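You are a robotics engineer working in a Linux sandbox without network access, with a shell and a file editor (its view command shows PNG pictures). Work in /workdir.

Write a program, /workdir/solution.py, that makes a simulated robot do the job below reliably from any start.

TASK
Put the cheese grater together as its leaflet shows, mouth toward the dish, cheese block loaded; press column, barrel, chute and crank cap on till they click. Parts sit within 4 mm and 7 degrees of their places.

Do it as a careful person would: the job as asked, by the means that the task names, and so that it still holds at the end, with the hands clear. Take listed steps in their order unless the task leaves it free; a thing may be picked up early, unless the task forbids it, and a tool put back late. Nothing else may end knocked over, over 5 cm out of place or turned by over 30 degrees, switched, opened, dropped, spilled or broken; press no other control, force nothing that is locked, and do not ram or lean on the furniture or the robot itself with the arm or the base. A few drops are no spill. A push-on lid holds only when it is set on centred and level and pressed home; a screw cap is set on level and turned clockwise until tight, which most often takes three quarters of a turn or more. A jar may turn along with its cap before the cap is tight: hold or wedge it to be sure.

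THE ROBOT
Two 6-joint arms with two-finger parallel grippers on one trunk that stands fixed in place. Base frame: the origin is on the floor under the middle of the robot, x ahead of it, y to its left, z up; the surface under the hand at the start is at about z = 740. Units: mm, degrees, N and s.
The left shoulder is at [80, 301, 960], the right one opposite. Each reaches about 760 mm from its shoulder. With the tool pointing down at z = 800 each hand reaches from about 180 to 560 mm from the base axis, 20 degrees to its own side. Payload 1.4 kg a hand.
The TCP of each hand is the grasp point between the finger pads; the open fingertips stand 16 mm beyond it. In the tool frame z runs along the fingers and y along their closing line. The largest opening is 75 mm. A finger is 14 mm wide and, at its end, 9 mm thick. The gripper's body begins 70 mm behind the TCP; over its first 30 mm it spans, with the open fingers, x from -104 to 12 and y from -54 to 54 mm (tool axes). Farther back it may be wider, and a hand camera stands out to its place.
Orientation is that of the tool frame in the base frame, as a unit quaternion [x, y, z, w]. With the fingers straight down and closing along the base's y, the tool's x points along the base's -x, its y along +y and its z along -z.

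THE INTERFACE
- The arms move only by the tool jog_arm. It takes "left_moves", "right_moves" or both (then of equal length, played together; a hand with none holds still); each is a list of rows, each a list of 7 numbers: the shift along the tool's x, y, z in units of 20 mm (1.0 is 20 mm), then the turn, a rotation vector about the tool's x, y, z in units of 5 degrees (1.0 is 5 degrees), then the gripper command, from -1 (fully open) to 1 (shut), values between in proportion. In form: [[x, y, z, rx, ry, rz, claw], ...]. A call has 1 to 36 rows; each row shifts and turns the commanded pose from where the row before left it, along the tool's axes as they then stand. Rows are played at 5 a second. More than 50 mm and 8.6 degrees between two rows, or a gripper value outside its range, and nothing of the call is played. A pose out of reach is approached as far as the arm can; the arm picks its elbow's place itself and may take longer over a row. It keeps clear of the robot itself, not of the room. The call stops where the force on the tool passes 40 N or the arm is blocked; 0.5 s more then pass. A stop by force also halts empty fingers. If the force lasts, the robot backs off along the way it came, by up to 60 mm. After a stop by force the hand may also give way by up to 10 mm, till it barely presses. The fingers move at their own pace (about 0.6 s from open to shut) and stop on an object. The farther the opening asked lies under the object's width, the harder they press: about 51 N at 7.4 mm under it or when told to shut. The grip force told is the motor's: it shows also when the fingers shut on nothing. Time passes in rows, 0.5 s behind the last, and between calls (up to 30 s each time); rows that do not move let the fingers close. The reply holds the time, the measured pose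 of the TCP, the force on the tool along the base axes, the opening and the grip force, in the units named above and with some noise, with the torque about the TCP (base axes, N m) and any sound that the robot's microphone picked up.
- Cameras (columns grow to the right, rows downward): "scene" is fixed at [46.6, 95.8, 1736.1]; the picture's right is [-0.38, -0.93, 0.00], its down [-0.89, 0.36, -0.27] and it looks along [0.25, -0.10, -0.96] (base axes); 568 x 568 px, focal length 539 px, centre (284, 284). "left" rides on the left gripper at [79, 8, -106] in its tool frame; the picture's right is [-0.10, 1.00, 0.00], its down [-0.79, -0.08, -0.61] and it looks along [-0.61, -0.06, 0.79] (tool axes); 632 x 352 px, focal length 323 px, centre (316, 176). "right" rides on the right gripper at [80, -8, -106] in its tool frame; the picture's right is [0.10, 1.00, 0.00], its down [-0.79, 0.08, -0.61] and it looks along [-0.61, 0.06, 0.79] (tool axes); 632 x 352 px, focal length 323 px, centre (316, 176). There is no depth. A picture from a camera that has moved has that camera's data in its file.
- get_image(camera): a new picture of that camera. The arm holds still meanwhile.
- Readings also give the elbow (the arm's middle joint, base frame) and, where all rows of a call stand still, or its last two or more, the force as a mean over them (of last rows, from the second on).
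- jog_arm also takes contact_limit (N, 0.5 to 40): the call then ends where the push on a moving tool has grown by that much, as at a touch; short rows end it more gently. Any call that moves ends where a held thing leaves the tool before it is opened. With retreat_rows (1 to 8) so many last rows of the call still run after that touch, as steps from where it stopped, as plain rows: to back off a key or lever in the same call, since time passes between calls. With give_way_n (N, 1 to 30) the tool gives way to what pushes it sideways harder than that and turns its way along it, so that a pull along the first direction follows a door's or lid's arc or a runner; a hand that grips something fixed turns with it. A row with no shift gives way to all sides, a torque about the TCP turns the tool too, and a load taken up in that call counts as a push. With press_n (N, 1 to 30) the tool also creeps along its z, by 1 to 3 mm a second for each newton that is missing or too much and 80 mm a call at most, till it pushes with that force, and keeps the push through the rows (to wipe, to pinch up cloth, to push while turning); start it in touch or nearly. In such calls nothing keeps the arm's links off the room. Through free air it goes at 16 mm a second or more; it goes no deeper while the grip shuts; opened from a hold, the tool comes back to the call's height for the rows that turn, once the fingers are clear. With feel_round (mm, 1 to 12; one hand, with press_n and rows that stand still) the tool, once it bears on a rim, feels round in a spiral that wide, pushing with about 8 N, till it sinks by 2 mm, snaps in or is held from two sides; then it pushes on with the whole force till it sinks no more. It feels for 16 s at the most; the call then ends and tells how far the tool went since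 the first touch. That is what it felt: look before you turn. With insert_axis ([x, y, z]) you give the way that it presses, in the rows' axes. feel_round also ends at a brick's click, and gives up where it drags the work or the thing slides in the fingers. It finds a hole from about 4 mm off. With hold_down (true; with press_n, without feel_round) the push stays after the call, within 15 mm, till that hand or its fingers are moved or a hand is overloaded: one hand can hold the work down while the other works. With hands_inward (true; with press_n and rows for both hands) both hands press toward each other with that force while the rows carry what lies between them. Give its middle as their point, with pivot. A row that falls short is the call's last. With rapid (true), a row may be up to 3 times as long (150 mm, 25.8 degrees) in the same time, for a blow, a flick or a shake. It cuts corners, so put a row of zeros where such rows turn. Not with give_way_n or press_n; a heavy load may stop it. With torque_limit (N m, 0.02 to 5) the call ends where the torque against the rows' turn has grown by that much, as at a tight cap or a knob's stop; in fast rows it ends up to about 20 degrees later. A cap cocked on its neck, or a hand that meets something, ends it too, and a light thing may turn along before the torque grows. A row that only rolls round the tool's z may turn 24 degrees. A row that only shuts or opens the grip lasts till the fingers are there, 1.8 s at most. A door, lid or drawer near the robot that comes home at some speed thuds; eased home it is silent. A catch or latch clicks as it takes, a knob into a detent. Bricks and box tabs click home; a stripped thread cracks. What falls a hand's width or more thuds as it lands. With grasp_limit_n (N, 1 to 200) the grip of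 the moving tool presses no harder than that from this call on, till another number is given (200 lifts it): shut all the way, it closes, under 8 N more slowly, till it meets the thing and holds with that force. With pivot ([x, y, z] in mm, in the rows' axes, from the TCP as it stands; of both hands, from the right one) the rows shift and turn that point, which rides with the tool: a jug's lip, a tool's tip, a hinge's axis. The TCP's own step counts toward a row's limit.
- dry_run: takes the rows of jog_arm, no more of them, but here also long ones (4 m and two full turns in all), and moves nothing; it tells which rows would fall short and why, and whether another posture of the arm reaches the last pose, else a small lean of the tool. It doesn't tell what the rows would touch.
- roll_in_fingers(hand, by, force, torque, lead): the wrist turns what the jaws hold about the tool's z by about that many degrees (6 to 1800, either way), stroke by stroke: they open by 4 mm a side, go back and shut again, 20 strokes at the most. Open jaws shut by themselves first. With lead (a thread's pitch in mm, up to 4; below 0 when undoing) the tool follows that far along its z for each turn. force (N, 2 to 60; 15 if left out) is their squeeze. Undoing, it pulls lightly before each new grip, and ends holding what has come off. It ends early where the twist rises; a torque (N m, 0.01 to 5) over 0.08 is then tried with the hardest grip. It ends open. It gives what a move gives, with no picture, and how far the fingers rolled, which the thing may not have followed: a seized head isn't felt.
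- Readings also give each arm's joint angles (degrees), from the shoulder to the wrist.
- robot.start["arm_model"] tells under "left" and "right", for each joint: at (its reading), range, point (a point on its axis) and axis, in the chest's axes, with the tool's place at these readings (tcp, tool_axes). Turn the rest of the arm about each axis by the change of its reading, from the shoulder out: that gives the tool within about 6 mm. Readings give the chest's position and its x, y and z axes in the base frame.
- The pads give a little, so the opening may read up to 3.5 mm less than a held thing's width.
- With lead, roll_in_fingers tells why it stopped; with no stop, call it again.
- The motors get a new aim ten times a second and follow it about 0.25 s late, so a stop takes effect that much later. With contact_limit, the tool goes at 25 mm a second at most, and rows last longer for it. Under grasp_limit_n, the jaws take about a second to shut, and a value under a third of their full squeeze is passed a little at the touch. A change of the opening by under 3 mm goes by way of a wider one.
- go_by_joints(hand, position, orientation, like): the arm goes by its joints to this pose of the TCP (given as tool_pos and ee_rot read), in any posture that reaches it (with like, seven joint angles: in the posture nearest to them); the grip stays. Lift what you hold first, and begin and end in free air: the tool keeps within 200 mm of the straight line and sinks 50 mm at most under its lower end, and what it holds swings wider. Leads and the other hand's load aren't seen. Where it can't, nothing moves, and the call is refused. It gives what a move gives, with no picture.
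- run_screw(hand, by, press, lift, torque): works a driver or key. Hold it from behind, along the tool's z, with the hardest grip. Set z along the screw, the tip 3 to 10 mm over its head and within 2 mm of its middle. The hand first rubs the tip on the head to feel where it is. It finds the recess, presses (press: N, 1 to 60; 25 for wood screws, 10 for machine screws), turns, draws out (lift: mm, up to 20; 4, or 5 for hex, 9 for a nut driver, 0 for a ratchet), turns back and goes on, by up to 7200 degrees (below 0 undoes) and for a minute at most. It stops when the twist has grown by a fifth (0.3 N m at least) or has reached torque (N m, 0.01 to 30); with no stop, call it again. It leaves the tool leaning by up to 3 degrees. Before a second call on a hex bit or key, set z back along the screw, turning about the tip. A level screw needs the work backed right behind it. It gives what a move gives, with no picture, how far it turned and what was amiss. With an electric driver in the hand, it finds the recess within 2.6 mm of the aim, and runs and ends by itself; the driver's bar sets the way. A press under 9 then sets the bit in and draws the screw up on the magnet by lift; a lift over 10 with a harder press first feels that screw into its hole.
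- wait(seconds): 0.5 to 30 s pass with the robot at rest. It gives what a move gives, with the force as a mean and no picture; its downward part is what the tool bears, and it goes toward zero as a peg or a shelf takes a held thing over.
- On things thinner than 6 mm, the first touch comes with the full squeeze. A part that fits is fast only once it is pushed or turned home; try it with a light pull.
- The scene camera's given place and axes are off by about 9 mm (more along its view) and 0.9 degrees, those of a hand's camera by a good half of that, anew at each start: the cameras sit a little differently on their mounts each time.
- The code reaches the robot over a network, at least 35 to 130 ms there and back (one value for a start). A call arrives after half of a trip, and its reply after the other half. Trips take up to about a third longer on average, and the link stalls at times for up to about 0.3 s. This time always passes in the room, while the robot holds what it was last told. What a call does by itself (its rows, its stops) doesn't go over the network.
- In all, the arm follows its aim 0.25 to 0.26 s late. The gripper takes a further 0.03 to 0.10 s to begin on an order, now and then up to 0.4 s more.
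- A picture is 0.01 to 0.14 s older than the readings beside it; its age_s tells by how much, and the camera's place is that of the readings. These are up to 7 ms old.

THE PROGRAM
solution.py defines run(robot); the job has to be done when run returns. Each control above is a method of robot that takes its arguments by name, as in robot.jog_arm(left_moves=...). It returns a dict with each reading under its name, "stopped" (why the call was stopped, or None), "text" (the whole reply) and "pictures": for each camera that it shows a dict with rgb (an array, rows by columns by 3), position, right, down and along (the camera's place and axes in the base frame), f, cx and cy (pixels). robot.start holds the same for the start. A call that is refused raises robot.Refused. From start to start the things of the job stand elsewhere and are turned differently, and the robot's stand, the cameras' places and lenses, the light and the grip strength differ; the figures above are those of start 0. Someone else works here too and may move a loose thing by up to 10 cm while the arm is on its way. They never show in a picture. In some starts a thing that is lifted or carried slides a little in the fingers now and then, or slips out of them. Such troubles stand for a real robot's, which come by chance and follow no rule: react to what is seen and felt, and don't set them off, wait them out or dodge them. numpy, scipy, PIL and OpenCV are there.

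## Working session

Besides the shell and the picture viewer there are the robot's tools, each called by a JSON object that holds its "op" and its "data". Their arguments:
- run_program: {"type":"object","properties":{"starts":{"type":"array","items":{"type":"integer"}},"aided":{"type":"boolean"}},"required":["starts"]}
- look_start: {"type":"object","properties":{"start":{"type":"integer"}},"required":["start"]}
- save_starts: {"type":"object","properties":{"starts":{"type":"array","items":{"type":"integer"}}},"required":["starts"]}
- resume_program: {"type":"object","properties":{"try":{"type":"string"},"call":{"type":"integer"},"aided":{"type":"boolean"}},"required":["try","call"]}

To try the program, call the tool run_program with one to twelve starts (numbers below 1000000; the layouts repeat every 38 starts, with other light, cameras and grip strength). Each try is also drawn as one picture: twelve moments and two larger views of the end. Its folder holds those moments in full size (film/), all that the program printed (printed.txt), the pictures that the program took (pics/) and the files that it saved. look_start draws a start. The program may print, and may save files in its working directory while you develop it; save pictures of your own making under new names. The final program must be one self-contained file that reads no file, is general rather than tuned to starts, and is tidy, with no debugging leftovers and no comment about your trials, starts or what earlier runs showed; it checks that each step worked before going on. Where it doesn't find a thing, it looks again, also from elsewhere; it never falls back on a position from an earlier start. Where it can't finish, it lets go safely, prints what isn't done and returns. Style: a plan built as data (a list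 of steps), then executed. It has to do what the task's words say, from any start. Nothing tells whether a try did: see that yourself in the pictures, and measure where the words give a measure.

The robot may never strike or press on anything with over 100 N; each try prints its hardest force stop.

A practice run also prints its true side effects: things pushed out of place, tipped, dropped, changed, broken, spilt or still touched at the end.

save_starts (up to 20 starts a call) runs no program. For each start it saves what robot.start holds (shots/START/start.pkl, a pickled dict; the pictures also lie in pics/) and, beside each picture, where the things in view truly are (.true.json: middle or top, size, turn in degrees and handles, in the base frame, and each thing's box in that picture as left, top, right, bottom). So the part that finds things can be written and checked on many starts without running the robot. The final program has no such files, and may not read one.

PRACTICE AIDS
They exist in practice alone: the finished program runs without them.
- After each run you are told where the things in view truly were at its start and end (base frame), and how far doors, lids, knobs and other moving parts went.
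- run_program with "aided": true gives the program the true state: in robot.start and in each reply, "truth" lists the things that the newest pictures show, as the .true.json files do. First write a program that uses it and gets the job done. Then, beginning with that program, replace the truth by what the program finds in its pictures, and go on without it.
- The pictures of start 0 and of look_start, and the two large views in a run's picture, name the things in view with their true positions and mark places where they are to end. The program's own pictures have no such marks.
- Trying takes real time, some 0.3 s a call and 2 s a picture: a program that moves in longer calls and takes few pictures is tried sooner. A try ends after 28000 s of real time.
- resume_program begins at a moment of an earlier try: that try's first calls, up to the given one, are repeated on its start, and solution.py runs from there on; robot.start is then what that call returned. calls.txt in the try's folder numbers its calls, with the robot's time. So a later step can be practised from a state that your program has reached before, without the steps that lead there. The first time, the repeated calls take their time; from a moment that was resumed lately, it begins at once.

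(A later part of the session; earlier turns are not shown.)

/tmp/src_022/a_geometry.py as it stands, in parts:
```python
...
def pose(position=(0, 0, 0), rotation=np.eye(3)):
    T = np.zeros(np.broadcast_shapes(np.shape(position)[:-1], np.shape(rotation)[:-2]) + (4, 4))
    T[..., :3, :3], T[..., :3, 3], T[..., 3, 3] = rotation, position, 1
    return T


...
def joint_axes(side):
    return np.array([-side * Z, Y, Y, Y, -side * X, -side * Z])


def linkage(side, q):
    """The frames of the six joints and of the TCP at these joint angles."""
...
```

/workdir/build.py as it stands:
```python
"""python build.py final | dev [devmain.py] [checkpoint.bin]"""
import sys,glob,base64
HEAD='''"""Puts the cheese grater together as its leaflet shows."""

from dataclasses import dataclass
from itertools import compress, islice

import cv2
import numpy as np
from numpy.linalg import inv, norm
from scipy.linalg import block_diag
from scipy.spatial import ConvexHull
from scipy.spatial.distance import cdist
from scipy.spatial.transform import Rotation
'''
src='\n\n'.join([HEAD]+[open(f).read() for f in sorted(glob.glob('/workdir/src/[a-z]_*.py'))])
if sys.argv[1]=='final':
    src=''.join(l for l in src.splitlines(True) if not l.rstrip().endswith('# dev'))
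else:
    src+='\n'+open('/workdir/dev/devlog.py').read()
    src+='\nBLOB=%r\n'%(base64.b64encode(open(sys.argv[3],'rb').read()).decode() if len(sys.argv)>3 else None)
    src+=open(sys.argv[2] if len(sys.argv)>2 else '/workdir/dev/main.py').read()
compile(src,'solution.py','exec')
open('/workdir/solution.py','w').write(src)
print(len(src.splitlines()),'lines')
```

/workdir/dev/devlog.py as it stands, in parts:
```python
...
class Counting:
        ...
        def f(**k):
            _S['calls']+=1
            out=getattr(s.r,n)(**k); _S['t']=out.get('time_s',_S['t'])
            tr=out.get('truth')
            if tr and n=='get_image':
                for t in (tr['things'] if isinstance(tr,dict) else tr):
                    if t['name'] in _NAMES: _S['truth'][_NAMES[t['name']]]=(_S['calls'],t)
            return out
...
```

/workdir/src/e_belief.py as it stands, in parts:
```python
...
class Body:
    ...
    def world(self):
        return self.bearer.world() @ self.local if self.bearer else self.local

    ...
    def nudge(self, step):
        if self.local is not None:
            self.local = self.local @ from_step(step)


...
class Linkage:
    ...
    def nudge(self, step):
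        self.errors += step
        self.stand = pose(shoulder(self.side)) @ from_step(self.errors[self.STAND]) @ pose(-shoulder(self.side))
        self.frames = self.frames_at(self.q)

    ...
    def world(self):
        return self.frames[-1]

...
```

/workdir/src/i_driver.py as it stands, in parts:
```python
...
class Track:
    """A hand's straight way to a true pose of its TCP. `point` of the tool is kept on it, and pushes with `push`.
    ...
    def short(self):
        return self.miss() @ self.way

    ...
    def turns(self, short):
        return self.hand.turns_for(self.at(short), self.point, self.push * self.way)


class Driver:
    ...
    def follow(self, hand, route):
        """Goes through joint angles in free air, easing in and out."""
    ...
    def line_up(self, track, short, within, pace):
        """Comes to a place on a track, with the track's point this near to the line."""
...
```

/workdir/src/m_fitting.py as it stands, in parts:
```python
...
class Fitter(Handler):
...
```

```bash
cd /workdir; awk -F'[][ ]' '$2>=795 && $2<=832' runs/023_start106/log.txt | cut -c1-210 | head -90
```

```text
[795 1074s]  jog l 2 sum [ 2.9 -0.4  0.7  0.1  0.6 -0.4] at [306.9 131.7 865.4] F [-4.6  3.3  0.6] gap 46.7  
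[795 1074s]    text: stops so far: 1, the hardest at 40 N
[795 1074s]   slide l short -0.7 left -0.4 push 0.0 res 5.0 side [-0.6 -0.3  1.8] F [-4.6  3.3  0.6] lag [-0.2 -0.1  0.1 -1.2 -1.   0.9]
[796 1076s]  jog l 2 sum [-0.9 -0.7 -0.5  0.1 -0.4  0.3] at [306.4 131.3 865.8] F [ 2.5  2.4 -0.5] gap 46.7  
[796 1076s]    text: stops so far: 1, the hardest at 40 N
[796 1076s]   slide l short -0.9 left -0.9 push 1.0 res 1.0 side [-0.  -0.   1.4] F [ 2.5  2.4 -0.5] lag [-0.3 -0.2  0.1 -1.3 -1.4  0.7]
[797 1076s]  jog l 2 sum [-2.2  1.  -0.1 -0.2 -0.1  0.1] at [306.6 131.1 866.5] F [-1.8  2.6 -2.4] gap 46.7  
[797 1076s]    text: stops so far: 1, the hardest at 40 N
[797 1076s]   slide l short -1.2 left -1.1 push 1.0 res 3.1 side [-0.2 -0.1  0.7] F [-1.8  2.6 -2.4] lag [-0.2 -0.2 -0.2 -1.2 -1.1  0.8]
[798 1078s]  jog r 3 sum [ 5.8  4.6  7.3 -0.8 -0.  -1.2] at [371.2   0.9 865. ] F [ 3.3 -0.1 -2.1] gap 19.4  
[798 1078s]    text: stops so far: 1, the hardest at 40 N
[798 1078s]   step r miss [-2.  -1.2 -0.1] 0.9 lag [ 0.   0.  -0.   0.6 -0.6  0.3]
[799 1079s]  jog r 2 sum [ 4.6  1.7  7.1 -0.3  0.2  0.1] at [368.    9.2 864.7] F [ 4.3 -0.3 -2.6] gap 19.4  
[799 1079s]    text: stops so far: 1, the hardest at 40 N
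[799 1079s]   step r miss [-1.  -1.2  0.2] 1.1 lag [-0.1  0.2 -0.4  1.1 -0.8  0.1]
[800 1080s]  jog r 1 sum [0. 0. 0. 0. 0. 0.] at [368.4   9.3 864.8] F [ 3.8  0.9 -1.8] gap 19.4  
[800 1080s]    text: stops so far: 1, the hardest at 40 N
[801 1080s] LOOK r column:0.82/59/1 drum:0.67/20/1 dish:0.86/27/0 foot:0.95/144/0 barrel:0.75/142/2 crank:0.70/132/2 cheese:0.87/117/0 cap:0.77/47/0 | miss [] lost []
[801 1080s]    held [   5.4    0.2   18.3   45.  -139.9  -14. ]
[802 1082s]  jog r 2 sum [ 2.5 -0.7  3.7  0.7  0.4  0.1] at [368.4  12.8 866.4] F [0.  0.  0.1] gap 19.4  
[802 1082s]    text: stops so far: 1, the hardest at 40 N
[802 1082s]   step r miss [-1.5 -1.2 -2.2] 0.9 lag [-0.   0.5 -0.1  1.1 -0.6 -0. ]
[803 1083s]  jog r 2 sum [ 0.5 -2.6  3.8  0.9  0.6  0.9] at [365.5  15.3 866.2] F [-4.5 -1.1  1.9] gap 19.4  
[803 1083s]    text: stops so far: 1, the hardest at 40 N
[803 1083s]   step r miss [-0.4 -0.9 -2.2] 0.5 lag [ 0.   0.2  0.2  0.4 -0.4 -0. ]
[804 1084s]  jog r 2 sum [-2.4 -0.9 -0.   0.  -0.   0.4] at [364.9  14.3 863.8] F [-4.8 -0.6  0.8] gap 19.4  
[804 1084s]    text: stops so far: 1, the hardest at 40 N
[804 1084s]   step r miss [0.2 0.  0.2] 0.6 lag [-0.1 -0.1  0.5 -0.2 -0.3 -0. ]
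[804 1084s] PRESS lined cap left 12.0 [ 0.3 -0.1 12.  -0.1  0.3 -0.5] F [-4.8 -0.6  0.8] clicks 2 0
[805 1085s]  jog r 2 sum [ 1.8  0.9  1.8 -0.3 -0.  -1.3] at [363.1  16.3 862.6] F [-0.3 -0.1  0. ] gap 19.4  
[805 1085s]    text: stops so far: 1, the hardest at 40 N
[805 1085s]   slide r short 9.5 left 9.5 push 0.0 res -0.0 side [0.9 0.4 1.5] F [-0.3 -0.1  0. ] lag [-0.  -0.3 -0.1 -0.4 -0.3 -0.2]
[806 1086s]  jog r 2 sum [ 1.1  0.4  1.9 -0.   0.   1.1] at [362.8  17.3 863. ] F [ 5.3 -2.2 -1.5] gap 19.4  
[806 1086s]    text: stops so far: 1, the hardest at 40 N
[806 1086s]   slide r short 8.4 left 8.7 push 0.0 res 4.4 side [0.6 0.3 1.1] F [ 5.3 -2.2 -1.5] lag [ 0.2 -0.4  0.2 -0.9 -0.2  0.4]
[807 1087s]  jog r 2 sum [-1.8 -0.   1.3  0.1 -1.2 -0.1] at [362.9  17.6 862.9] F [ 3.2 -3.7 -2.1] gap 19.4  
[807 1087s]    text: stops so far: 1, the hardest at 40 N
[807 1087s]   slide r short 8.2 left 8.5 push 0.0 res 4.8 side [0.4 0.2 1.2] F [ 3.2 -3.7 -2.1] lag [ 0.3 -0.7  0.4 -1.1  1.   0.6]
[808 1088s]  jog r 2 sum [ 1.3 -0.4  1.1  0.1  0.3  0. ] at [362.7  18.3 862.8] F [ 7.3 -4.  -2.1] gap 19.4  
[808 1088s]    text: stops so far: 1, the hardest at 40 N
[808 1088s]   slide r short 7.5 left 8.2 push 1.5 res 6.9 side [0.3 0.1 1.4] F [ 7.3 -4.  -2.1] lag [ 0.3 -0.3 -0.  -0.5  0.5  0.2]
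[809 1089s]  jog r 2 sum [ 3.8  0.2 -0.3 -0.2  1.2 -0. ] at [363.2  19.  862.5] F [ 6.3 -3.9 -0.9] gap 19.4  
[809 1089s]    text: stops so far: 1, the hardest at 40 N
[809 1089s]   slide r short 7.1 left 7.7 push 2.0 res 6.4 side [-0.5 -0.3  1.7] F [ 6.3 -3.9 -0.9] lag [ 0.3 -0.5  0.1 -0.3 -0.6  0.1]
[810 1090s]  jog r 2 sum [ 0.8 -2.9  0.6  0.6  0.3  0.9] at [362.7  19.9 862.8] F [ 5.9 -3.7 -1.5] gap 19.4  
[810 1090s]    text: stops so far: 1, the hardest at 40 N
[810 1090s]   slide r short 6.0 left 7.2 push 2.0 res 6.0 side [-0.4 -0.2  1.3] F [ 5.9 -3.7 -1.5] lag [ 0.3 -0.5  0.4  0.5 -0.8 -0.1]
[811 1091s]  jog r 2 sum [ 0.3  1.6 -0.2 -0.1 -0.1 -1.2] at [362.9  19.9 863.7] F [-0.2 -3.  -0.6] gap 19.4  
[811 1091s]    text: stops so far: 1, the hardest at 40 N
[811 1091s]   slide r short 6.1 left 6.8 push 1.0 res 2.6 side [-0.6 -0.3  0.5] F [-0.2 -3.  -0.6] lag [ 0.4 -0.3  0.1  0.2 -0.7 -0.4]
[812 1092s]  jog r 2 sum [ 0.5 -1.4  0.6  0.3  0.2  0.4] at [361.9  19.7 862.8] F [ 6.5 -2.5 -1.9] gap 19.4  
[812 1092s]    text: stops so far: 1, the hardest at 40 N
[812 1092s]   slide r short 5.8 left 7.1 push 2.0 res 5.2 side [0.4 0.2 1.4] F [ 6.5 -2.5 -1.9] lag [ 0.4 -0.2 -0.3  1.  -0.8 -0.5]
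[813 1093s]  jog r 2 sum [ 0.6  1.2 -0.4 -0.3 -0.  -0.4] at [362.2  20.  863.2] F [-0.4 -4.4 -0.7] gap 19.4  
[813 1093s]    text: stops so far: 1, the hardest at 40 N
[813 1093s]   slide r short 5.7 left 6.7 push 2.0 res 3.7 side [-0. -0.  1.] F [-0.4 -4.4 -0.7] lag [ 0.4 -0.4 -0.1  0.4 -0.8 -0.5]
[813 1093s] PRESS touched cap left 6.7 [ 0.9  0.5  5.7 -0.1  0.3 -0.4] F [-0.4 -4.4 -0.7] clicks 2 0
[814 1094s]  jog r 2 sum [ 0.3 -1.3 -1.   0.   0.3  0.4] at [362.2  19.7 863.6] F [ 4.3 -1.  -1.9] gap 19.4  
[814 1094s]    text: stops so far: 1, the hardest at 40 N
[814 1094s]   feel short 6.0 left 6.9 res 2.9 drag 1.8 want [-0.1 -0.1  0.5] at [-0.1 -0.  -0.6] F [ 4.3 -1.  -1.9] 0.5
[815 1095s]  jog r 2 sum [ 0.6  7.3 -0.9 -1.  -0.  -0.7] at [363.7  21.6 866.2] F [-1.7 -1.   0.1] gap 19.4  
[815 1095s]    text: stops so far: 1, the hardest at 40 N
[815 1095s]   feel short 4.9 left 4.9 res 0.1 drag 0.0 want [0.7 0.3 0.3] at [1.8 0.9 2.1] F [-1.7 -1.   0.1] 0.6
[816 1096s]  jog r 2 sum [-3.3 -4.9  2.8  1.3 -1.7  1.6] at [361.5  23.  866.2] F [ 0.6 -0.4 -0.8] gap 19.4  
[816 1096s]    text: stops so far: 1, the hardest at 40 N
[816 1096s]   slide r short 2.7 left 2.7 push 2.0 res 0.6 side [1.3 0.6 0.1] F [ 0.6 -0.4 -0.8] lag [ 0.1 -0.5  0.3  0.   0.8  0.5]
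[817 1097s]  jog r 2 sum [ 0.9  1.3  2.4 -0.6 -0.  -1.2] at [361.1  24.8 865.6] F [ 3.8 -1.  -2.1] gap 19.4  
[817 1097s]    text: stops so far: 1, the hardest at 40 N
[817 1097s]   slide r short 0.9 left 0.9 push 1.0 res 2.7 side [-0.3 -0.2  0.7] F [ 3.8 -1.  -2.1] lag [ 0.2 -0.6  1.  -1.7  0.6  0.6]
[818 1098s]  jog r 2 sum [ 0.2  0.4  0.1 -0.2 -0.3  0.1] at [361.1  25.1 865.3] F [ 4.7 -1.8 -1.9] gap 19.4  
[818 1098s]    text: stops so far: 1, the hardest at 40 N
[818 1098s]   slide r short 0.7 left 0.9 push 0.0 res 3.8 side [-0.7 -0.4  1. ] F [ 4.7 -1.8 -1.9] lag [ 0.2 -0.6  0.3 -0.4  0.8  0.3]
[819 1099s]  jog r 2 sum [ 3.8 -0.6 -0.2  0.   1.4  0.1] at [360.8  25.6 865.1] F [ 4.6 -2.9 -0.8] gap 19.4  
[819 1099s]    text: stops so far: 1, the hardest at 40 N
[819 1099s]   slide r short 0.1 left 0.4 push 1.5 res 4.7 side [-0.7 -0.4  1.2] F [ 4.6 -2.9 -0.8] lag [ 0.2 -0.5  0.3 -0.2 -0.5  0. ]
[820 1100s]  jog r 2 sum [ 0.7 -0.6 -0.3  0.5  0.1  0.9] at [361.4  25.9 866.7] F [-4.4 -4.3 -0.7] gap 19.4  
[820 1100s]    text: stops so far: 1, the hardest at 40 N
[820 1100s]   slide r short 0.1 left 0.1 push 0.5 res 1.8 side [-1.2 -0.6 -0.3] F [-4.4 -4.3 -0.7] lag [ 0.2 -0.5  0.8 -0.8 -0.9  0.1]
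[820 1100s] PRESS engaged cap left 0.1 [-3.   0.8  0.1  0.4  0.3 -1.2] F [-4.4 -4.3 -0.7] clicks 2 0
[821 1101s]  jog r 2 sum [-0.3  0.3  0.6 -0.3 -0.1 -2. ] at [361.   25.9 866.2] F [-1.5 -3.4 -0.4] gap 19.4  
[821 1101s]  jog l 2 sum [ 1.4  0.7  0.  -0.1 -0.4  0.2] at [305.5 131.  866.6] F [0.2 1.1 1.4] gap 46.9  
[821 1101s]    text: stops so far: 1, the hardest at 40 N
[821 1101s]   slide r short -0.1 left 0.2 push 2.0 res 2.3 side [-0.8 -0.4  0.2] F [-1.5 -3.4 -0.4] lag [ 0.3 -0.5  0.7 -1.1 -0.8 -0.5]
[821 1101s]   slide l short 0.3 left 0.3 push 2.0 res 0.9 side [0.9 0.4 0.5] F [0.2 1.1 1.4] lag [-0.2 -0.3  0.1 -1.6 -1.2  0.5]
[822 1102s]  jog r 2 sum [ 0.9 -0.3  0.6  0.   0.2 -0.2] at [360.5  26.  865.5] F [ 3.7 -3.5  0.3] gap 19.4  
[822 1102s]  jog l 2 sum [-5.   2.   0.8 -0.2 -0.9  0.4] at [305.4 130.4 866.6] F [-2.2  2.3  1.5] gap 46.9  
[822 1102s]    text: stops so far: 1, the hardest at 40 N
[822 1102s]   slide r short -0.4 left -0.1 push 3.5 res 4.8 side [-0.5 -0.3  0.9] F [ 3.7 -3.5  0.3] lag [ 0.3 -0.4  0.4 -0.7 -0.9 -0.5]
[822 1102s]   slide l short -0.3 left -0.2 push 3.5 res 3.0 side [1.2 0.6 0.5] F [-2.2  2.3  1.5] lag [-0.2 -0.2 -0.2 -2.2 -1.4  0.5]
[823 1103s]  jog r 2 sum [1.8 0.4 1.  0.  0.3 1.2] at [360.1  26.7 865.7] F [ 7.1 -6.4 -0.6] gap 19.4  
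```

```bash
cd /workdir; awk -F'[][ ]' '$2>=823 && $2<=852' runs/023_start106/log.txt | grep -v "stops so far: 1, the hardest at 40 N$" | sed 's/| stops so far.*//' | cut -c1-190 | head -70
```

```text
[823 1103s]  jog r 2 sum [1.8 0.4 1.  0.  0.3 1.2] at [360.1  26.7 865.7] F [ 7.1 -6.4 -0.6] gap 19.4  
[823 1103s]  jog l 2 sum [-1.9  0.4  1.3  0.2 -0.3  0.1] at [305.5 130.1 866.6] F [-6.  5.  0.] gap 46.9  
[823 1103s]   slide r short -1.3 left -0.2 push 5.0 res 8.9 side [-0.5 -0.3  0.5] F [ 7.1 -6.4 -0.6] lag [ 0.4 -0.5  0.2 -0.2 -0.8 -0.1]
[823 1103s]   slide l short -0.5 left 0.2 push 5.0 res 7.1 side [1.2 0.6 0.5] F [-6.  5.  0.] lag [-0.3  0.1 -0.5 -2.6 -1.7  0.6]
[824 1104s]  jog r 2 sum [ 1.4 -3.7  1.8  0.7  0.1 -0.2] at [358.7  27.4 865.9] F [ 5.2 -5.1 -1.5] gap 19.4  
[824 1104s]  jog l 2 sum [-4.   0.3 -0.1 -0.1 -0.9  0.5] at [305.  129.4 866.1] F [-5.2  6.7  0.4] gap 47.1  
[824 1104s]   slide r short -2.5 left -1.9 push 6.5 res 6.9 side [0.3 0.1 0.5] F [ 5.2 -5.1 -1.5] lag [ 0.6 -0.2 -0.1  1.1 -1.  -0.8]
[824 1104s]   slide l short -0.9 left -0.0 push 6.5 res 8.3 side [1.9 1.  1. ] F [-5.2  6.7  0.4] lag [-0.2 -0.3 -0.4 -3.4 -1.6  0.7]
[825 1105s]  jog r 2 sum [0.6 1.1 1.2 0.  0.7 0.2] at [359.2  28.1 866.1] F [ 4.1 -6.   0.5] gap 19.4  
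[825 1105s]  jog l 2 sum [-3.1  0.5  0.3  0.1 -0.7  0.3] at [304.6 129.  866.5] F [ 0.4  4.5 -0.2] gap 46.8  
[825 1105s]   slide r short -2.9 left -2.2 push 8.0 res 7.2 side [-0.4 -0.2  0.3] F [ 4.1 -6.   0.5] lag [ 0.6  0.1 -0.3  1.1 -1.5 -0.6]
[825 1105s]   slide l short -1.1 left -0.9 push 8.0 res 3.9 side [2.4 1.2 0.6] F [ 0.4  4.5 -0.2] lag [-0.2 -0.2 -0.5 -3.8 -1.7  0.7]
[826 1106s]  jog r 2 sum [-3.6  1.2 -1.3 -0.4 -0.8  0.1] at [360.4  28.  866. ] F [ 5.3 -5.  -0.2] gap 19.4  
[826 1106s]  jog l 2 sum [ 9.8 -3.2 -1.   0.3  2.2 -0.7] at [303.8 128.7 865.9] F [-0.6  4.2  0.3] gap 46.8  
[827 1107s]  jog r 2 sum [-3.   1.8 -1.4 -0.4 -0.7  0. ] at [360.8  27.4 865.6] F [ 4.4 -3.2  0.7] gap 19.4  
[827 1107s]  jog l 2 sum [ 7.3 -2.8 -0.7  0.2  1.7 -0.5] at [303.6 129.2 865.3] F [-2.2  3.5 -0.4] gap 46.8  
[828 1108s]  jog r 2 sum [-2.3  0.8 -0.8 -0.2 -0.3  0.3] at [361.5  27.1 864.8] F [-4.4 -2.   1.6] gap 19.4  
[828 1108s]  jog l 2 sum [ 4.5 -1.6  0.1  0.   1.1 -0.1] at [303.2 129.2 864.4] F [-1.3  2.9  0.7] gap 47.0  
[828 1108s] PRESS finished cap left -1.0 [-1.7  2.3 -1.   0.2  0.6 -0.1] F [-4.4 -2.   1.6] clicks 3 2
[828 1108s] PRESS relaxed cap left -1.0 [-1.7  2.3 -1.   0.2  0.6 -0.1] F [-4.4 -2.   1.6] clicks 3 2
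[829 1109s]  jog r 3 sum [0. 0. 0. 0. 0. 0.] at [361.7  26.9 864.6] F [-3.4 -0.8  1.5] gap 34.4  
[830 1111s]  jog r 4 sum [  0.9   0.2 -20.   -0.   -0.2  -0.2] at [366.8  12.  872.7] F [ 1.  -0.4 -2.7] gap 34.4  
[830 1111s]   step r miss [0.3 0.4 1.6] 0.9 lag [-0.1 -0.5 -0.1  0.3 -0.1 -0.9]
[831 1112s]  jog r 3 sum [  3.5   1.  -19.5  -0.4   0.6  -0.6] at [372.9  -2.1 885.4] F [ 0.2 -0.3 -2.5] gap 34.4  
[831 1112s]   step r miss [-0.3 -0.1 -1.4] 0.2 lag [-0.  -0.3  0.2 -0.1 -0.3 -0.3]
[832 1113s]  jog r 3 sum [  0.3  -0.1 -18.6  -0.1   0.    0.2] at [377.2 -16.7 893.6] F [ 0.  -0.1 -1.9] gap 34.4  
[832 1113s]   step r miss [ 0.8 -0.1  0.2] 0.4 lag [-0.1 -0.3  0.2 -0.2 -0.3 -0.1]
[833 1114s]  jog l 3 sum [ 9.8 -1.2 -9.1  0.  -0.3 -0.3] at [299.5 138.4 865.5] F [ 3.5 -2.8 -0.7] gap 46.7  
[833 1114s]   step l miss [-0.6  1.2 -0.2] 0.8 lag [-0.2 -0.1 -0.1  1.4 -0.4 -0.2]
[834 1116s]  jog l 3 sum [10.2 -0.3 -9.4 -0.3  0.1 -1.1] at [293.6 150.3 865. ] F [ 1.9 -1.6  0. ] gap 46.7  
[834 1116s]   step l miss [ 0.5 -0.1  1. ] 0.4 lag [-0.1  0.  -0.3  1.  -0.5 -0.4]
[835 1116s]  jog r 1 sum [0. 0. 0. 0. 0. 0.] at [377.8 -16.7 894.5] F [-0.5  0.5 -1.1] gap 34.4  
[836 1116s] LOOK r column:0.80/67/1 dish:0.79/40/0 foot:0.94/184/0 barrel:0.62/181/10 crank:0.70/132/8 cheese:0.86/117/1 cap:0.71/88/6 pusher:0.82/26/0 | miss [] lost []
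[836 1116s] SEATED cap True True [-0.7  0.2  2.5  0.6 -2.1 -0.1] truth@836 [369.0, 36.0, 860.0] yaw 30.0 tilt 89 z [847.0, 874.0] | truth@836 [344.0, 77.0, 860.0] yaw 32.0 tilt 90 z [829.0, 
[836 1116s] STEP put the barrel in its place
[836 1116s] CHOOSE barrel [330.9  82.1 813.2] yaw -62 tilt 0 truth@836 [341.0, 82.0, 856.0] yaw -59.0 tilt 0 z [813.0, 899.0] take 34 end 34 direct 34 stops 1 score 34
[837 1122s]  jog r 20 sum [  83.8 -182.1 -296.9   29.7  -58.8  -72.4] at [ 245.5 -301.3 1078.6] F [ 0.8 -0.2  1.1] gap 34.4  
[838 1124s]  jog l 3 sum [0. 0. 0. 0. 0. 0.] at [292.1 150.2 864.6] F [ 2.5  0.1 -1.7] gap 72.9  
[839 1129s]  jog l 21 sum [-99.8 -23.7 -26.2  -4.1  44.5  -1.3] at [330.6  75.3 922.5] F [-3.9  2.4 -1.6] gap 72.9  
[840 1130s]  jog l 1 sum [0. 0. 0. 0. 0. 0.] at [330.6  75.3 922.5] F [-3.9  2.5 -1.2] gap 72.9  
[841 1130s] LOOK l barrel:0.70/291/30 drum:0.48/43/4 chute:0.81/237/6 foot:0.73/36/0 cap:0.93/38/1 cheese:0.82/88/0 pusher:0.85/56/0 | miss [] lost []
[842 1132s]  jog l 3 sum [-4.   2.1 12.1 -0.8 -1.  -1.6] at [332.6  74.4 911.1] F [-1.5 -0.4  1.1] gap 72.9  
[842 1132s]   step l miss [-1.5  1.   0.2] 0.6 lag [-0.1  0.5 -0.1  0.1  0.7  0.6]
[843 1133s]  jog l 3 sum [ 1.1  1.  12.5 -0.4  0.3 -0.7] at [333.8  76.  898.7] F [-1.   0.3  1.4] gap 72.9  
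[843 1133s]   step l miss [-2.   0.8  1.4] 0.5 lag [-0.1 -0.1  0.2 -0.1  0.5  0.3]
[844 1134s]  jog l 3 sum [ 1.1  0.4 11.9 -0.3  0.2 -0.5] at [334.2  77.7 886.8] F [-0.6 -0.3  1.1] gap 72.9  
[844 1134s]   step l miss [-1.7  0.4  2. ] 0.5 lag [ 0.1  0.   0.  -0.   0.7  0.5]
[845 1135s]  jog l 1 sum [0. 0. 0. 0. 0. 0.] at [334.2  77.5 886.7] F [-2.3  0.5  1.3] gap 72.9  
[846 1135s] LOOK l barrel:0.77/299/13 drum:0.53/163/6 chute:0.78/234/2 foot:0.89/39/1 cap:0.81/28/0 | miss ['cheese'] lost [] cheese(s0.80 n88 u1 c0.45 v1.00)
[847 1137s]  jog l 2 sum [-0.8  0.1  9.6 -0.1 -0.1 -0.3] at [334.9  76.7 877.7] F [0.  0.1 2.4] gap 72.9  
[847 1137s]   step l miss [-1.5  0.9  1.7] 0.1 lag [ 0.1 -0.2  0.3 -0.2  0.6  0.7]
[848 1138s]  jog l 2 sum [ 1.1 -0.8  7.7 -0.   0.1 -0.2] at [332.9  77.2 869.6] F [0.  0.2 1.7] gap 72.9  
[848 1138s]   step l miss [0.  0.7 2.6] 0.2 lag [ 0.  -0.  -0.1  0.1  0.6  0.5]
[849 1139s]  jog l 2 sum [ 0.2  1.2  7.3 -0.1  0.  -0.4] at [334.  78. 863.] F [ 0.  -0.1  2.5] gap 72.9  
[849 1139s]   step l miss [-1.4  0.3  1.9] 0.3 lag [-0.   0.   0.  -0.2  0.5  0.3]
[850 1140s]  jog l 2 sum [ 2.7 -2.2 -4.3  0.2  0.6  0.2] at [332.8  78.2 864. ] F [-0.8  0.4 -0.9] gap 72.9  
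[850 1140s]   step l miss [-0.2  0.1  0.9] 0.3 lag [ 0.1 -0.3 -0.1  0.6  0.4  0.2]
[851 1142s]  jog l 3 sum [0. 0. 0. 0. 0. 0.] at [332.4  77.6 864.3] F [ 4.1 -3.1  0.2] gap 56.2 {'grasp_limit_n': 200} 
[852 1142s]  jog l 2 sum [-3.8  0.8  2.5 -0.4 -1.2  5.5] at [332.1  76.9 863.8] F [ 2.4 -3.1  4.6] gap 56.2  
[852 1142s]   slide l short 0.3 left 0.6 push 0.0 res 4.6 side [0.4 0.3 0. ] F [ 2.4 -3.1  4.6] lag [-0.  -0.1  0.2 -0.6  0.2 -2. ]
```

```bash
cd /workdir; grep -n "heard" runs/023_start106/log.txt | sed 's/| stops so far.*//' | cut -c1-120; grep "PRESS\|SEATED\|STEP" runs/023_start106/log.txt | awk -F'[][ ]' '$2>=836' | cut -c1-170 | head -30; ls runs/023_start106 | grep -v "look_\|ck_"; tail -5 runs/023_start106/printed.txt
```

```text
618:[309 411s]    text: heard: snap 
818:[384 505s]    text: heard: snap 
1951:[824 1104s]    text: heard: pop 
1956:[825 1105s]    text: heard: snap 
1961:[826 1106s]    text: heard: pop 
2027:[851 1142s]    text: heard: snap 
3051:[1215 1542s]    text: heard: snap 
[836 1116s] SEATED cap True True [-0.7  0.2  2.5  0.6 -2.1 -0.1] truth@836 [369.0, 36.0, 860.0] yaw 30.0 tilt 89 z [847.0, 874.0] | truth@836 [344.0, 77.0, 860.0] yaw 32.
[836 1116s] STEP put the barrel in its place
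[869 1160s] PRESS finished barrel left -3.2 [-4.1 -2.6 -7.7 -0.3  0.6  0.3] F [ 3.8 -1.5 32.6] clicks 4 2
[873 1164s] PRESS relaxed barrel left -0.2 [-1.   1.3 -0.2  0.3 -0.5  0.5] F [-3.5  1.4  1. ] clicks 4 2
[879 1170s] SEATED barrel True True [-0.1  0.5  0.6  0.3 -0.2  0.7] truth@879 [341.0, 82.0, 856.0] yaw -63.0 tilt 0 z [813.0, 899.0] | truth@879 [323.0, 119.0, 758.0] yaw
[879 1170s] STEP find the parts
[885 1178s] STEP put the chute in its place
[925 1231s] PRESS lined chute left 7.4 [-0.7  0.2  7.4  0.6 -0.   0.2] F [-4.9 -5.1 -1.1] clicks 4 1
[930 1236s] PRESS touched chute left 6.1 [ 0.5  1.1  5.9  0.4 -0.1  0.3] F [-2.4 -3.9  3.3] clicks 4 1
[951 1257s] PRESS missed chute left 5.8 [ 1.2 -0.3  5.8  0.5  0.5 -0.3] F [-3.4 -5.5 -0.8] clicks 4 1
[960 1266s] PRESS lined chute left 9.0 [ 0.2  0.3  9.  -0.1 -0.3  0.5] F [3.3 5.  0.5] clicks 4 1
[966 1272s] PRESS touched chute left 9.2 [-3.   1.5  9.2  0.2 -0.3 -0.1] F [-3.2 -5.3 -2.8] clicks 4 1
[1013 1322s] PRESS missed chute left 67.1 [ 2.7  1.1 67.1 -0.6 -0.8 -1.6] F [-3.2 -6.7 -3.4] clicks 4 1
[1031 1340s] PRESS lined chute left 8.5 [ 0.7  0.2  8.5 -0.3  0.3  0.6] F [ 3.2  5.1 -0.2] clicks 4 1
[1037 1346s] PRESS touched chute left 6.1 [ 0.4  0.5  6.1 -0.2  0.4  0.5] F [-5.  -6.  -1.2] clicks 4 1
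[1138 1449s] PRESS missed chute left 7.0 [-1.1  2.2  6.7 -0.5  0.2 -0.8] F [3.9 4.4 4. ] clicks 4 1
[1167 1481s] STEP put the chute in its place
[1202 1529s] PRESS lined chute left 7.9 [ 0.2 -0.3  7.9 -0.2  0.2  0. ] F [-2.5 -0.2 -0.5] clicks 4 1
[1207 1534s] PRESS touched chute left 7.6 [ 0.6 -0.2  7.  -0.5  0.   0.3] F [4.3 2.  6.7] clicks 4 1
[1215 1542s] PRESS engaged chute left -0.0 [-0.5 -0.1 -0.1  0.3 -0.1  0.5] F [-5.  -3.3  2.8] clicks 5 1
[1215 1542s] PRESS finished chute left -0.0 [-0.5 -0.1 -0.1  0.3 -0.1  0.5] F [-5.  -3.3  2.8] clicks 5 1
[1217 1544s] PRESS relaxed chute left 0.8 [-0.6 -0.4  0.8  0.3 -0.1  0.5] F [-1.9 -2.1  0.7] clicks 5 1
[1223 1550s] SEATED chute True True [-1.  -0.1 -0.   0.1 -0.   0.5] truth@1223 [343.0, 79.0, 914.0] yaw -63.0 tilt 0 z [892.0, 935.0] | truth@1223 [341.0, 82.0, 856.0] ya
[1223 1550s] STEP put the cheese in its place
[1254 1600s] PRESS lined cheese left 51.8 [ 0.5  0.1 51.8 -0.   0.4 -0.3] F [0.1 0.4 1.5] clicks 5 1
[1258 1604s] PRESS touched cheese left 44.1 [-0.8  0.5 44.1 -0.3 -0.3  0.3] F [ 1.3 -3.2  0.2] clicks 5 1
[1265 1611s] PRESS engaged cheese left 32.8 [-2.9  2.1 32.3  0.6 -0.3  0.1] F [-0.8 -4.8  6.3] clicks 5 1
[1265 1611s] PRESS finished cheese left 32.8 [-2.9  2.1 32.3  0.6 -0.3  0.1] F [-0.8 -4.8  6.3] clicks 5 1
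[1268 1614s] PRESS relaxed cheese left 33.3 [-3.6  3.4 33.3  1.4 -0.6 -0.1] F [-0.6 -2.8  2.3] clicks 5 1
[1274 1620s] SEATED cheese True False [-0.7  0.4  0.2 -0.4 -0.8 -1.1] truth@1274 [343.0, 80.0, 903.0] yaw 116.0 tilt 4 z [884.0, 922.0] | truth@1274 [344.0, 80.0, 914.0] 
calls.txt
film
film.png
log.txt
pics
printed.txt
solution.py
setback: a move was stopped: stopped in row 2 (left hand): the force on the tool passed its limit at 40 N (the readings are from after the stop); the commanded pose is now the measured one
setback: the chute did not go in
the grater is put together
```

```bash
cd /workdir; for d in runs/01[6-9]_* runs/02*; do [ -f $d/log.txt ] && echo "$d: $(grep -o '^\[[0-9]* .*heard: [a-z, ]*' $d/log.txt | sed 's/ [0-9]*s\] *text://; s/heard://; s/\[//' | tr '\n' ';')"; done | cut -c1-260; grep -h "SEATED cap" runs/02*/log.txt | cut -c1-200
```

```text
runs/016_start0: 569  pop;591 725s] PRESS relaxed short -13.8 [ 14.5   3.9 -14.    3.3  -2.5  -2.6] F [ 0.9 -3.4  0.1]  pop;628  snap;628 768s] PRESS engage short 6.7 [-0.3 -2.3  6.1 -1.  -0.5 -0.4] F [0.5 1.9 5.9]  snap;628 768s] PRESS 8 short 6.7 [-0.3 -2.3 
runs/019_start0: 572  snap;621  snap;
runs/020_start1: 239  snap;337  snap;862  snap;1131  snap;
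runs/020_start2: 
runs/020_start30: 185  snap;243  snap;
runs/020_start5: 
runs/021_start40: 153  snap;250  snap;
runs/021_start43: 192  snap;271  snap;584  thud ;
runs/021_start68: 210  snap;
runs/022_start76: 148  thud;246  snap;433  snap;862  thud;
runs/023_start106: 309  snap ;384  snap ;824  pop ;825  snap ;826  pop ;851  snap ;1215  snap ;
runs/023_start112: 
runs/023_start78: 148  snap;276  snap;668  snap;729  snap;
runs/023_start81: 185  snap;282  snap;709  snap;772  snap;
runs/023_start99: 269  snap;393  thud;
[874 1042s] SEATED cap True True [ 0.7  0.7  0.1  0.9  0.4 -0. ] truth@874 [400.0, 18.0, 860.0] yaw 1.0 tilt 91 z [845.0, 875.0] | truth@874 [400.0, 65.0, 861.0] yaw 31.0 tilt 91 z [832.0, 889.0]
[2331 3421s] SEATED cap False False [0.  0.  6.3 0.  0.  0. ] truth@2331 [302.0, -212.0, 750.0] yaw -127.0 tilt 86 z [736.0, 764.0] | truth@2331 [256.0, -7.0, 861.0] yaw 160.0 tilt 91 z [832.0, 890.0]
[836 1116s] SEATED cap True True [-0.7  0.2  2.5  0.6 -2.1 -0.1] truth@836 [369.0, 36.0, 860.0] yaw 30.0 tilt 89 z [847.0, 874.0] | truth@836 [344.0, 77.0, 860.0] yaw 32.0 tilt 90 z [829.0, 891.0]
[679 915s] SEATED cap True True [-0.6  0.3  1.9 -0.7 -0.1 -0. ] truth@679 [324.0, -27.0, 860.0] yaw -176.0 tilt 91 z [846.0, 873.0] | truth@679 [323.0, 20.0, 860.0] yaw -178.0 tilt 91 z [830.0, 891.0]
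[720 972s] SEATED cap True True [ 0.1 -0.1  1.1  0.  -2.   0. ] truth@720 [294.0, 196.0, 859.0] yaw -169.0 tilt 92 z [845.0, 874.0] | truth@720 [304.0, 151.0, 861.0] yaw 12.0 tilt 92 z [832.0, 890.0]
```

```bash
cd /workdir; awk -F'[][ ]' '$2>=956 && $2<=975' runs/023_start106/log.txt | grep -v "stops so far: 1, the hardest at 40 N$" | sed 's/| stops so far.*//' | cut -c1-170 | head -44
```

```text
[956 1262s]  jog r 1 sum [0. 0. 0. 0. 0. 0.] at [332.4  79.9 932.2] F [-0.1 -0.1 -2.6] gap 45.9  
[957 1262s] LOOK r drum:0.63/40/4 barrel:0.73/137/2 foot:0.72/28/1 crank:0.70/81/5 dish:0.83/103/1 chute:0.84/131/0 cap:0.93/44/0 | miss [] lost []
[957 1262s]    held [   6.8    0.2   24.7 -119.2 -118.8   16.4]
[958 1264s]  jog r 2 sum [ 0.6 -2.   2.2 -0.  -0.2  0.1] at [329.7  76.6 929.9] F [3.7 6.5 1.2] gap 45.9  
[958 1264s]   step r miss [ 1.7  3.4 -1. ] 0.4 lag [-0.1  0.2 -0.3 -1.  -0.4 -0.6]
[959 1265s]  jog r 2 sum [-1.2  0.4  2.5 -0.4 -0.5 -0. ] at [331.4  77.7 927.7] F [5.2 7.1 1.1] gap 45.9  
[959 1265s]   step r miss [ 0.7  0.6 -1.1] 0.4 lag [ 0.   0.2 -0.3 -0.5 -0.2 -0.1]
[960 1266s]  jog r 2 sum [-0.7  0.4  1.3 -0.  -0.1  0. ] at [331.5  78.3 926.6] F [3.3 5.  0.5] gap 45.9  
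[960 1266s]   step r miss [ 0.4 -0.  -0. ] 0.5 lag [-0.1  0.4 -0.6 -0.2 -0.3 -0.1]
[960 1266s] PRESS lined chute left 9.0 [ 0.2  0.3  9.  -0.1 -0.3  0.5] F [3.3 5.  0.5] clicks 4 1
[961 1267s]  jog r 2 sum [-0.  -0.3  1.5  0.1  0.1  0. ] at [332.2  77.6 925.5] F [ 4.2  6.7 -0.2] gap 45.9  
[961 1267s]   slide r short 7.9 left 7.9 push 0.0 res -0.2 side [-0.2  0.6 -0. ] F [ 4.2  6.7 -0.2] lag [ 0.1  0.6 -0.8  0.2 -0.3 -0.1]
[962 1268s]  jog r 2 sum [ 3.6 -0.9 -0.   0.3  0.7 -0.1] at [331.6  77.1 925.4] F [3.2 5.  1.1] gap 45.9  
[962 1268s]   slide r short 7.8 left 7.8 push 0.0 res 1.1 side [ 0.4  1.1 -0. ] F [3.2 5.  1.1] lag [ 0.1  0.8 -0.9  0.9 -0.1 -0.1]
[963 1269s]  jog r 2 sum [ 1.1 -0.5  1.3  0.1  0.2 -0. ] at [330.1  75.4 924.6] F [4.1 6.4 1.4] gap 45.9  
[963 1269s]   slide r short 7.0 left 7.0 push 1.5 res 1.4 side [2.  2.9 0. ] F [4.1 6.4 1.4] lag [ 0.   1.2 -1.6  1.1 -0.1 -0.1]
[964 1270s]  jog r 2 sum [-0.6  0.3  0.3 -0.  -0.1  0. ] at [331.1  76.5 925.5] F [-3.6 -4.6 -2.1] gap 45.9  
[964 1270s]   slide r short 7.9 left 7.9 push 0.5 res -2.1 side [ 0.9  1.7 -0. ] F [-3.6 -4.6 -2.1] lag [ 0.   1.  -1.2  0.9 -0.1 -0.1]
[965 1271s]  jog r 2 sum [ 1.5  0.3  0.6  0.1  0.4 -0.1] at [330.5  77.4 925.8] F [-4.7 -6.  -2. ] gap 45.9  
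[965 1271s]   slide r short 8.2 left 8.2 push 2.0 res -2.0 side [1.5 0.8 0. ] F [-4.7 -6.  -2. ] lag [ 0.   1.2 -1.2  1.2 -0.2 -0.1]
[966 1272s]  jog r 2 sum [-0.8 -1.  -0.8  0.  -0.   1.3] at [332.   75.  926.8] F [-3.2 -5.3 -2.8] gap 45.9  
[966 1272s]   slide r short 9.2 left 9.2 push 2.0 res -2.8 side [-0.   3.3 -0. ] F [-3.2 -5.3 -2.8] lag [ 0.2  1.2 -1.   0.9 -0.1  0.8]
[966 1272s] PRESS touched chute left 9.2 [-3.   1.5  9.2  0.2 -0.3 -0.1] F [-3.2 -5.3 -2.8] clicks 4 1
[967 1273s]  jog r 2 sum [-2.   4.8 -2.4 -1.  -0.5 -0.1] at [330.3  77.6 928.6] F [-2.8 -4.2 -2.6] gap 45.9  
[967 1273s]   feel short 11.0 left 11.0 res -2.6 drag 1.1 want [-0.2  0.5 -0. ] at [-1.8 -0.4 -0. ] F [-2.8 -4.2 -2.6] 1.0
[968 1274s]  jog r 2 sum [-3.5 -5.4 -1.2  2.5 -0.9  1.9] at [334.6  78.1 932.4] F [-1.9 -3.2 -0.9] gap 45.9  
[968 1274s]   feel short 14.8 left 14.8 res -0.9 drag 0.0 want [0.7 0.3 0. ] at [3.1 0.1 0. ] F [-1.9 -3.2 -0.9] 1.1
[969 1275s]  jog r 2 sum [ 3.  -0.6 -3.5  0.2  0.7 -0.5] at [331.   76.4 934.7] F [-2.8 -6.  -2.2] gap 45.9  
[969 1275s]   feel short 17.1 left 17.1 res -2.2 drag 0.0 want [ 0.7 -0.7  0. ] at [-0.7 -2.1  0. ] F [-2.8 -6.  -2.2] 0.5
[970 1276s]  jog r 2 sum [ 0.7  1.4 -2.7 -2.   0.6 -3.1] at [330.3  74.7 934.3] F [3.6 5.1 1.1] gap 45.9  
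[970 1276s]   feel short 16.7 left 16.7 res 1.1 drag 3.4 want [-0.1 -1.1  0. ] at [-1.7 -3.9  0. ] F [3.6 5.1 1.1] 0.6
[971 1277s]  jog r 3 sum [-9.2  9.2  1.8 -2.2 -2.8 -1.6] at [331.6  84.7 934. ] F [-0.4 -0.5 -2. ] gap 45.9  
[971 1277s]   feel short 16.5 left 16.5 res -2.0 drag 0.0 want [-1.  -0.7 -0. ] at [-0.   7.1 -0. ] F [-0.4 -0.5 -2. ] 1.9
[972 1278s]  jog r 3 sum [  9.  -10.2  -1.3   2.9   2.2  -0.1] at [330.4  77.5 934.5] F [ 1.4  1.8 -0.7] gap 45.9  
[972 1278s]   feel short 16.9 left 16.9 res -0.7 drag 0.0 want [-1.4  0.2 -0. ] at [-1.4 -0.7 -0. ] F [ 1.4  1.8 -0.7] 0.6
[973 1279s]  jog r 2 sum [ 0.1  2.5 -0.3  0.8  0.2  3.6] at [329.9  78.3 937.3] F [-4.4 -6.6 -3.2] gap 45.9  
[973 1279s]   feel short 19.7 left 19.7 res -3.2 drag 0.8 want [-1.   1.1 -0. ] at [-1.8 -0.1 -0. ] F [-4.4 -6.6 -3.2] 0.6
[974 1280s]  jog r 2 sum [-4.2 -0.4 -1.9  0.3 -0.5  1.9] at [332.5  79.1 939.3] F [-4.9 -4.9 -3.1] gap 45.9  
[974 1280s]   feel short 21.7 left 21.7 res -3.1 drag 0.4 want [-0.1  1.6 -0. ] at [0.9 0.9 0. ] F [-4.9 -4.9 -3.1] 0.9
[975 1281s]  jog r 2 sum [ 1.7  2.7 -3.4 -1.   0.6 -2.3] at [330.8  79.8 943. ] F [-4.2 -6.3 -1.8] gap 45.9  
[975 1281s]   feel short 25.4 left 25.4 res -1.8 drag 0.0 want [0.8 1.5 0. ] at [-0.8  1.4 -0. ] F [-4.2 -6.3 -1.8] 0.4
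```

```bash
cd /workdir; sed -n '961,963p' runs/023_start106/calls.txt | cut -c1-900; ls runs/017* runs/018* | head -40; ls dev
```

```text
961 1266.7 s jog_arm
962 1267.7 s jog_arm
963 1268.7 s jog_arm
runs/017_start0:
calls.txt
film.png
log.pkl
printed.txt
solution.py

runs/018_start0:
calls.txt
film.png
log.pkl
printed.txt
solution.py
allfake.sh
an1.py
an2.py
an3.py
an4.py
arm0.py
armfit.py
armfit2.py
ba.py
ba5.pkl
ba5b.pkl
base.py
cams5.pkl
capcrop.py
col.py
det.py
devlog.py
ed.py
ekf.py
ekf_pic.pkl
ekf_read.pkl
endtest.py
endwhy.py
exp1.py
exp2.py
fake.py
fing.pkl
fing.py
fit1.py
kin.py
kin0.py
lg.sh
lib0.py
m_settle.py
main.py
mksab.sh
models0.py
mont.py
montage.py
o1.txt
o2.txt
old
p.out
pic.py
pl.py
plot.py
probe_collect.py
prof.py
rests.py
rows1.pkl
rows5.pkl
sab.py
sheet.py
siting.py
sm.sh
sq.py
t.py
t2.py
topple.py
why.py
why2.py
```

```bash
cd /workdir; cat dev/exp2.py | head -60; cat dev/an4.py | head -50; cat dev/main.py; sed -n 60,132p src/a_geometry.py
```

```text
def run(robot):
    import pickle
    log=[]; st={}
    def rd(r,h): return pose(r[h+'_tool_pos'],Rotation.from_quat(r[h+'_ee_rot']).as_matrix())
    def J(h,tag,steps,claw=1.0,**o):
        rows=[[*(np.array(r)/[20,20,20,5,5,5]).tolist(),claw] for r in steps]
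        r=robot.jog_arm(**{h+'_moves':rows},**o); r.pop('pictures',None); r.pop('truth',None); log.append((h,tag,rows,o,r)); st[h]=rd(r,h); return r
    Z6=[0]*6
    for h,x,y,tilt,yaw in (('left',330,330,30,20),('right',400,-90,-25,-30)):
        J(h,'still',[Z6]*3)
        goal=pose((x,y,775))@spin(Z,yaw)@spin(Y,-tilt)@DOWN
        d=to_step(inv(st[h])@goal); n=14; P=[st[h]@from_step(d*k/n) for k in range(n+1)]
        J(h,'go',[to_step(inv(a)@b) for a,b in zip(P,P[1:])]+[Z6]*2)
        def W(tag,v,still=3): return J(h,tag,[[*(st[h][:3,:3].T@np.array(v,float)),0,0,0]]+[Z6]*still)
        for k in range(30):
            r=W('down',(0,0,-2))
            if r[h+'_contact_force'][2]>26 or r['stopped']: break
        for v in ((1,0,0),(-1,0,0),(-1,0,0),(1,0,0),(0,1,0),(0,-1,0),(0,-1,0),(0,1,0)):
            for k in range(2): W('side',3*np.array(v))
        for k in range(12): W('up',(0,0,2))
        J(h,'out',[[*(st[h][:3,:3].T@np.array((0,0,20.))),0,0,0]]*8)
    pickle.dump(log,open('log.pkl','wb'))
import pickle,sys
exec(open('dev/base.py').read())
np.set_printoptions(precision=2,suppress=True,linewidth=220)
log=pickle.load(open('runs/018_start0/log.pkl','rb'))
cmd={}
for h,tag,rows,o,r in log:
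    T=read_pose(r,h); sd=SIDES[h]
    if h not in cmd: cmd[h]=T.copy()
    else:
        for row in rows: cmd[h]=cmd[h]@from_step(np.array(row[:6])*[20,20,20,5,5,5])
    q=joints_for(sd,T); qc=joints_for(sd,cmd[h]); fr=linkage(sd,q)
    ax=np.array([f[:3,:3]@a for f,a in zip(fr,joint_axes(sd))]); lev=np.array([apply(T,16*Z)-f[:3,3] for f in fr[:6]])/1000
    F=np.array(r[h+'_contact_force']); tau=np.cross(ax,lev)@F
    f=lambda v,p=1:' '.join(f'{x:5.{p}f}' for x in v)
    if tag!='side' or h=='left': print(h[0],f'{tag:5s}',f(T[:3,3]),'|',f(T[:3,3]-cmd[h][:3,3]),'| F',f(F),'| dq',f(qc-q,2),'| tau',f(tau[:5]),r['stopped'] or '')
def run(robot):
    robot=Counting(robot)
    try:
        f=RESTORE(robot,BLOB) if BLOB else Fitter(robot)
        execute(f); CHECKPOINT(f,'end')
    except Exception: P('CRASH',traceback.format_exc()); print(traceback.format_exc()[-300:])
    A[:3, 3:] = np.radians(np.cross(p, R.T).T)
    return A


def standing(x, y, yaw):
    return shift(x, y, TABLE) @ spin(Z, yaw)


def yaw_of(T):
    return np.degrees(np.arctan2(T[..., 1, 0], T[..., 0, 0]))


def lean_of(T):
    return np.degrees(np.arccos(np.clip(T[..., 2, 2], -1, 1)))


def spokes(count):
    return apply(spin(Z, np.arange(count) * 360 / count), X)


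def grid(*axes):
    return np.stack(np.meshgrid(*axes, indexing="ij"), -1).reshape(-1, len(axes))


# ---------------------------------------------------------------- the arms' linkage

SIDES = {"left": 1, "right": -1}
LOWEST = np.array([-148.0, -88, 2, -88, 2, -118])
HIGHEST = np.array([173.0, 118, 175, 88, 178, 118])
UPPER_ARM, FOREARM, WRIST, HAND = np.array([[0, 0, 264], [-60, 0, 245], [0, 0, 74], [44, 0, 166.3]])


def shoulder(side):
    return np.array([60.0, 300.0 * side, 960.0])


def joint_axes(side):
    return np.array([-side * Z, Y, Y, Y, -side * X, -side * Z])


def linkage(side, q):
    """The frames of the six joints and of the TCP at these joint angles."""
    T, frames = HERE, []
    angles = np.moveaxis(q - np.array([0, 0, 0, 0, 90, 0]), -1, 0)
    for link, axis, angle in zip((shoulder(side), 20 * X, UPPER_ARM, FOREARM, WRIST, 0 * X), joint_axes(side), angles):
        T = T @ pose(link, turning(np.multiply.outer(angle, axis)))
        frames.append(T)
    return frames + [T @ pose(HAND)]


def joints_for(side, T):
    """The joint angles that put the TCP at T; not a number where it is out of reach."""
    wrist = apply(T, -HAND) - shoulder(side)
    swing = np.arctan2(wrist[..., 1], wrist[..., 0])
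    M = turning(np.multiply.outer(-np.degrees(swing), Z)) @ T[..., :3, :3]
    lean = np.arcsin(np.clip(-M[..., 1, 2], -1, 1))
    pitch = (np.arctan2(M[..., 0, 2], M[..., 2, 2]) + 1) % (2 * np.pi) - 1
    roll = np.arctan2(M[..., 1, 0], M[..., 1, 1])
    out = norm(wrist[..., :2], axis=-1) - 20 - WRIST[2] * np.sin(pitch)
    up = wrist[..., 2] - WRIST[2] * np.cos(pitch)
    a, b = norm(UPPER_ARM), norm(FOREARM)
    cosine = (out ** 2 + up ** 2 - a * a - b * b) / (2 * a * b)
    bend = np.arccos(np.where(np.abs(cosine) < 1, cosine, np.nan))
    lift = np.arctan2(out, up) - np.arctan2(b * np.sin(bend), a + b * cosine)
    elbow = bend - np.arctan2(FOREARM[0], FOREARM[2])
    angles = [-side * swing, lift, elbow, pitch - lift - elbow, np.pi / 2 - side * lean, -side * roll]
    return np.degrees(np.stack(angles, -1))


def leeway(q):
    """Degrees left to the nearest joint stop, or to an arm that is stretched or a wrist that is lined up."""
    room = np.minimum(q - LOWEST - [0, 0, 24, 0, 8, 0], HIGHEST - q - [0, 0, 0, 0, 8, 0])
    return np.nan_to_num(room.min(-1), nan=-99)
```

```bash
cd /workdir; cat > dev/exp3.py <<'EOF'
def run(robot):
    robot=Counting(robot); f=Fitter(robot); rec=[]
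    jog=robot.r.jog_arm
    class R:
        Refused=robot.Refused
        def jog_arm(_,**k):
            r=robot.jog_arm(**k); _.last=r; return r
    f.robot=R(); h=f.hands[1]
    def est():
        r=f.robot.last; F=np.array(r['right_contact_force']); T=np.array(r['right_wrist_torque']); fr=linkage(h.side,h.q)
        ax=np.array([a[:3,:3]@b for a,b in zip(fr,joint_axes(h.side))]); lev=np.array([fr[-1][:3,3]-a[:3,3] for a in fr[:6]])/1000
        return -(np.cross(ax,lev)@F+ax@T)/h.STIFFNESS
    fm=lambda v:' '.join(f'{x:5.2f}' for x in v)
    for q in ([53,45,51,70,96,23],[53,25,85,66,96,23],[10,45,51,70,96,23]):
        q=np.array(q,float)
        f.follow(h,[h.q,q+(0,-12,0,0,0,0),q]); print('at',h.q,h.world()[:3,3])
        end=pose((0,0,-14))@h.world(); t=Track(h,end,-Z,30*Z)
        f.line_up(t,12,0.6,3.6)
        for k in range(12):
            b=t.short(); tu=t.turns(b-1.2); q0=h.q; f.nudge({h:tu})
            print(f'short {t.short():5.1f} ask',fm(tu[:4]),'| got',fm((h.q-q0)[:4]),'| lag',fm(h.lag[:5]),'| est',fm(est()[:5]))
EOF
python build.py dev dev/exp3.py
```

```text
2481 lines
```

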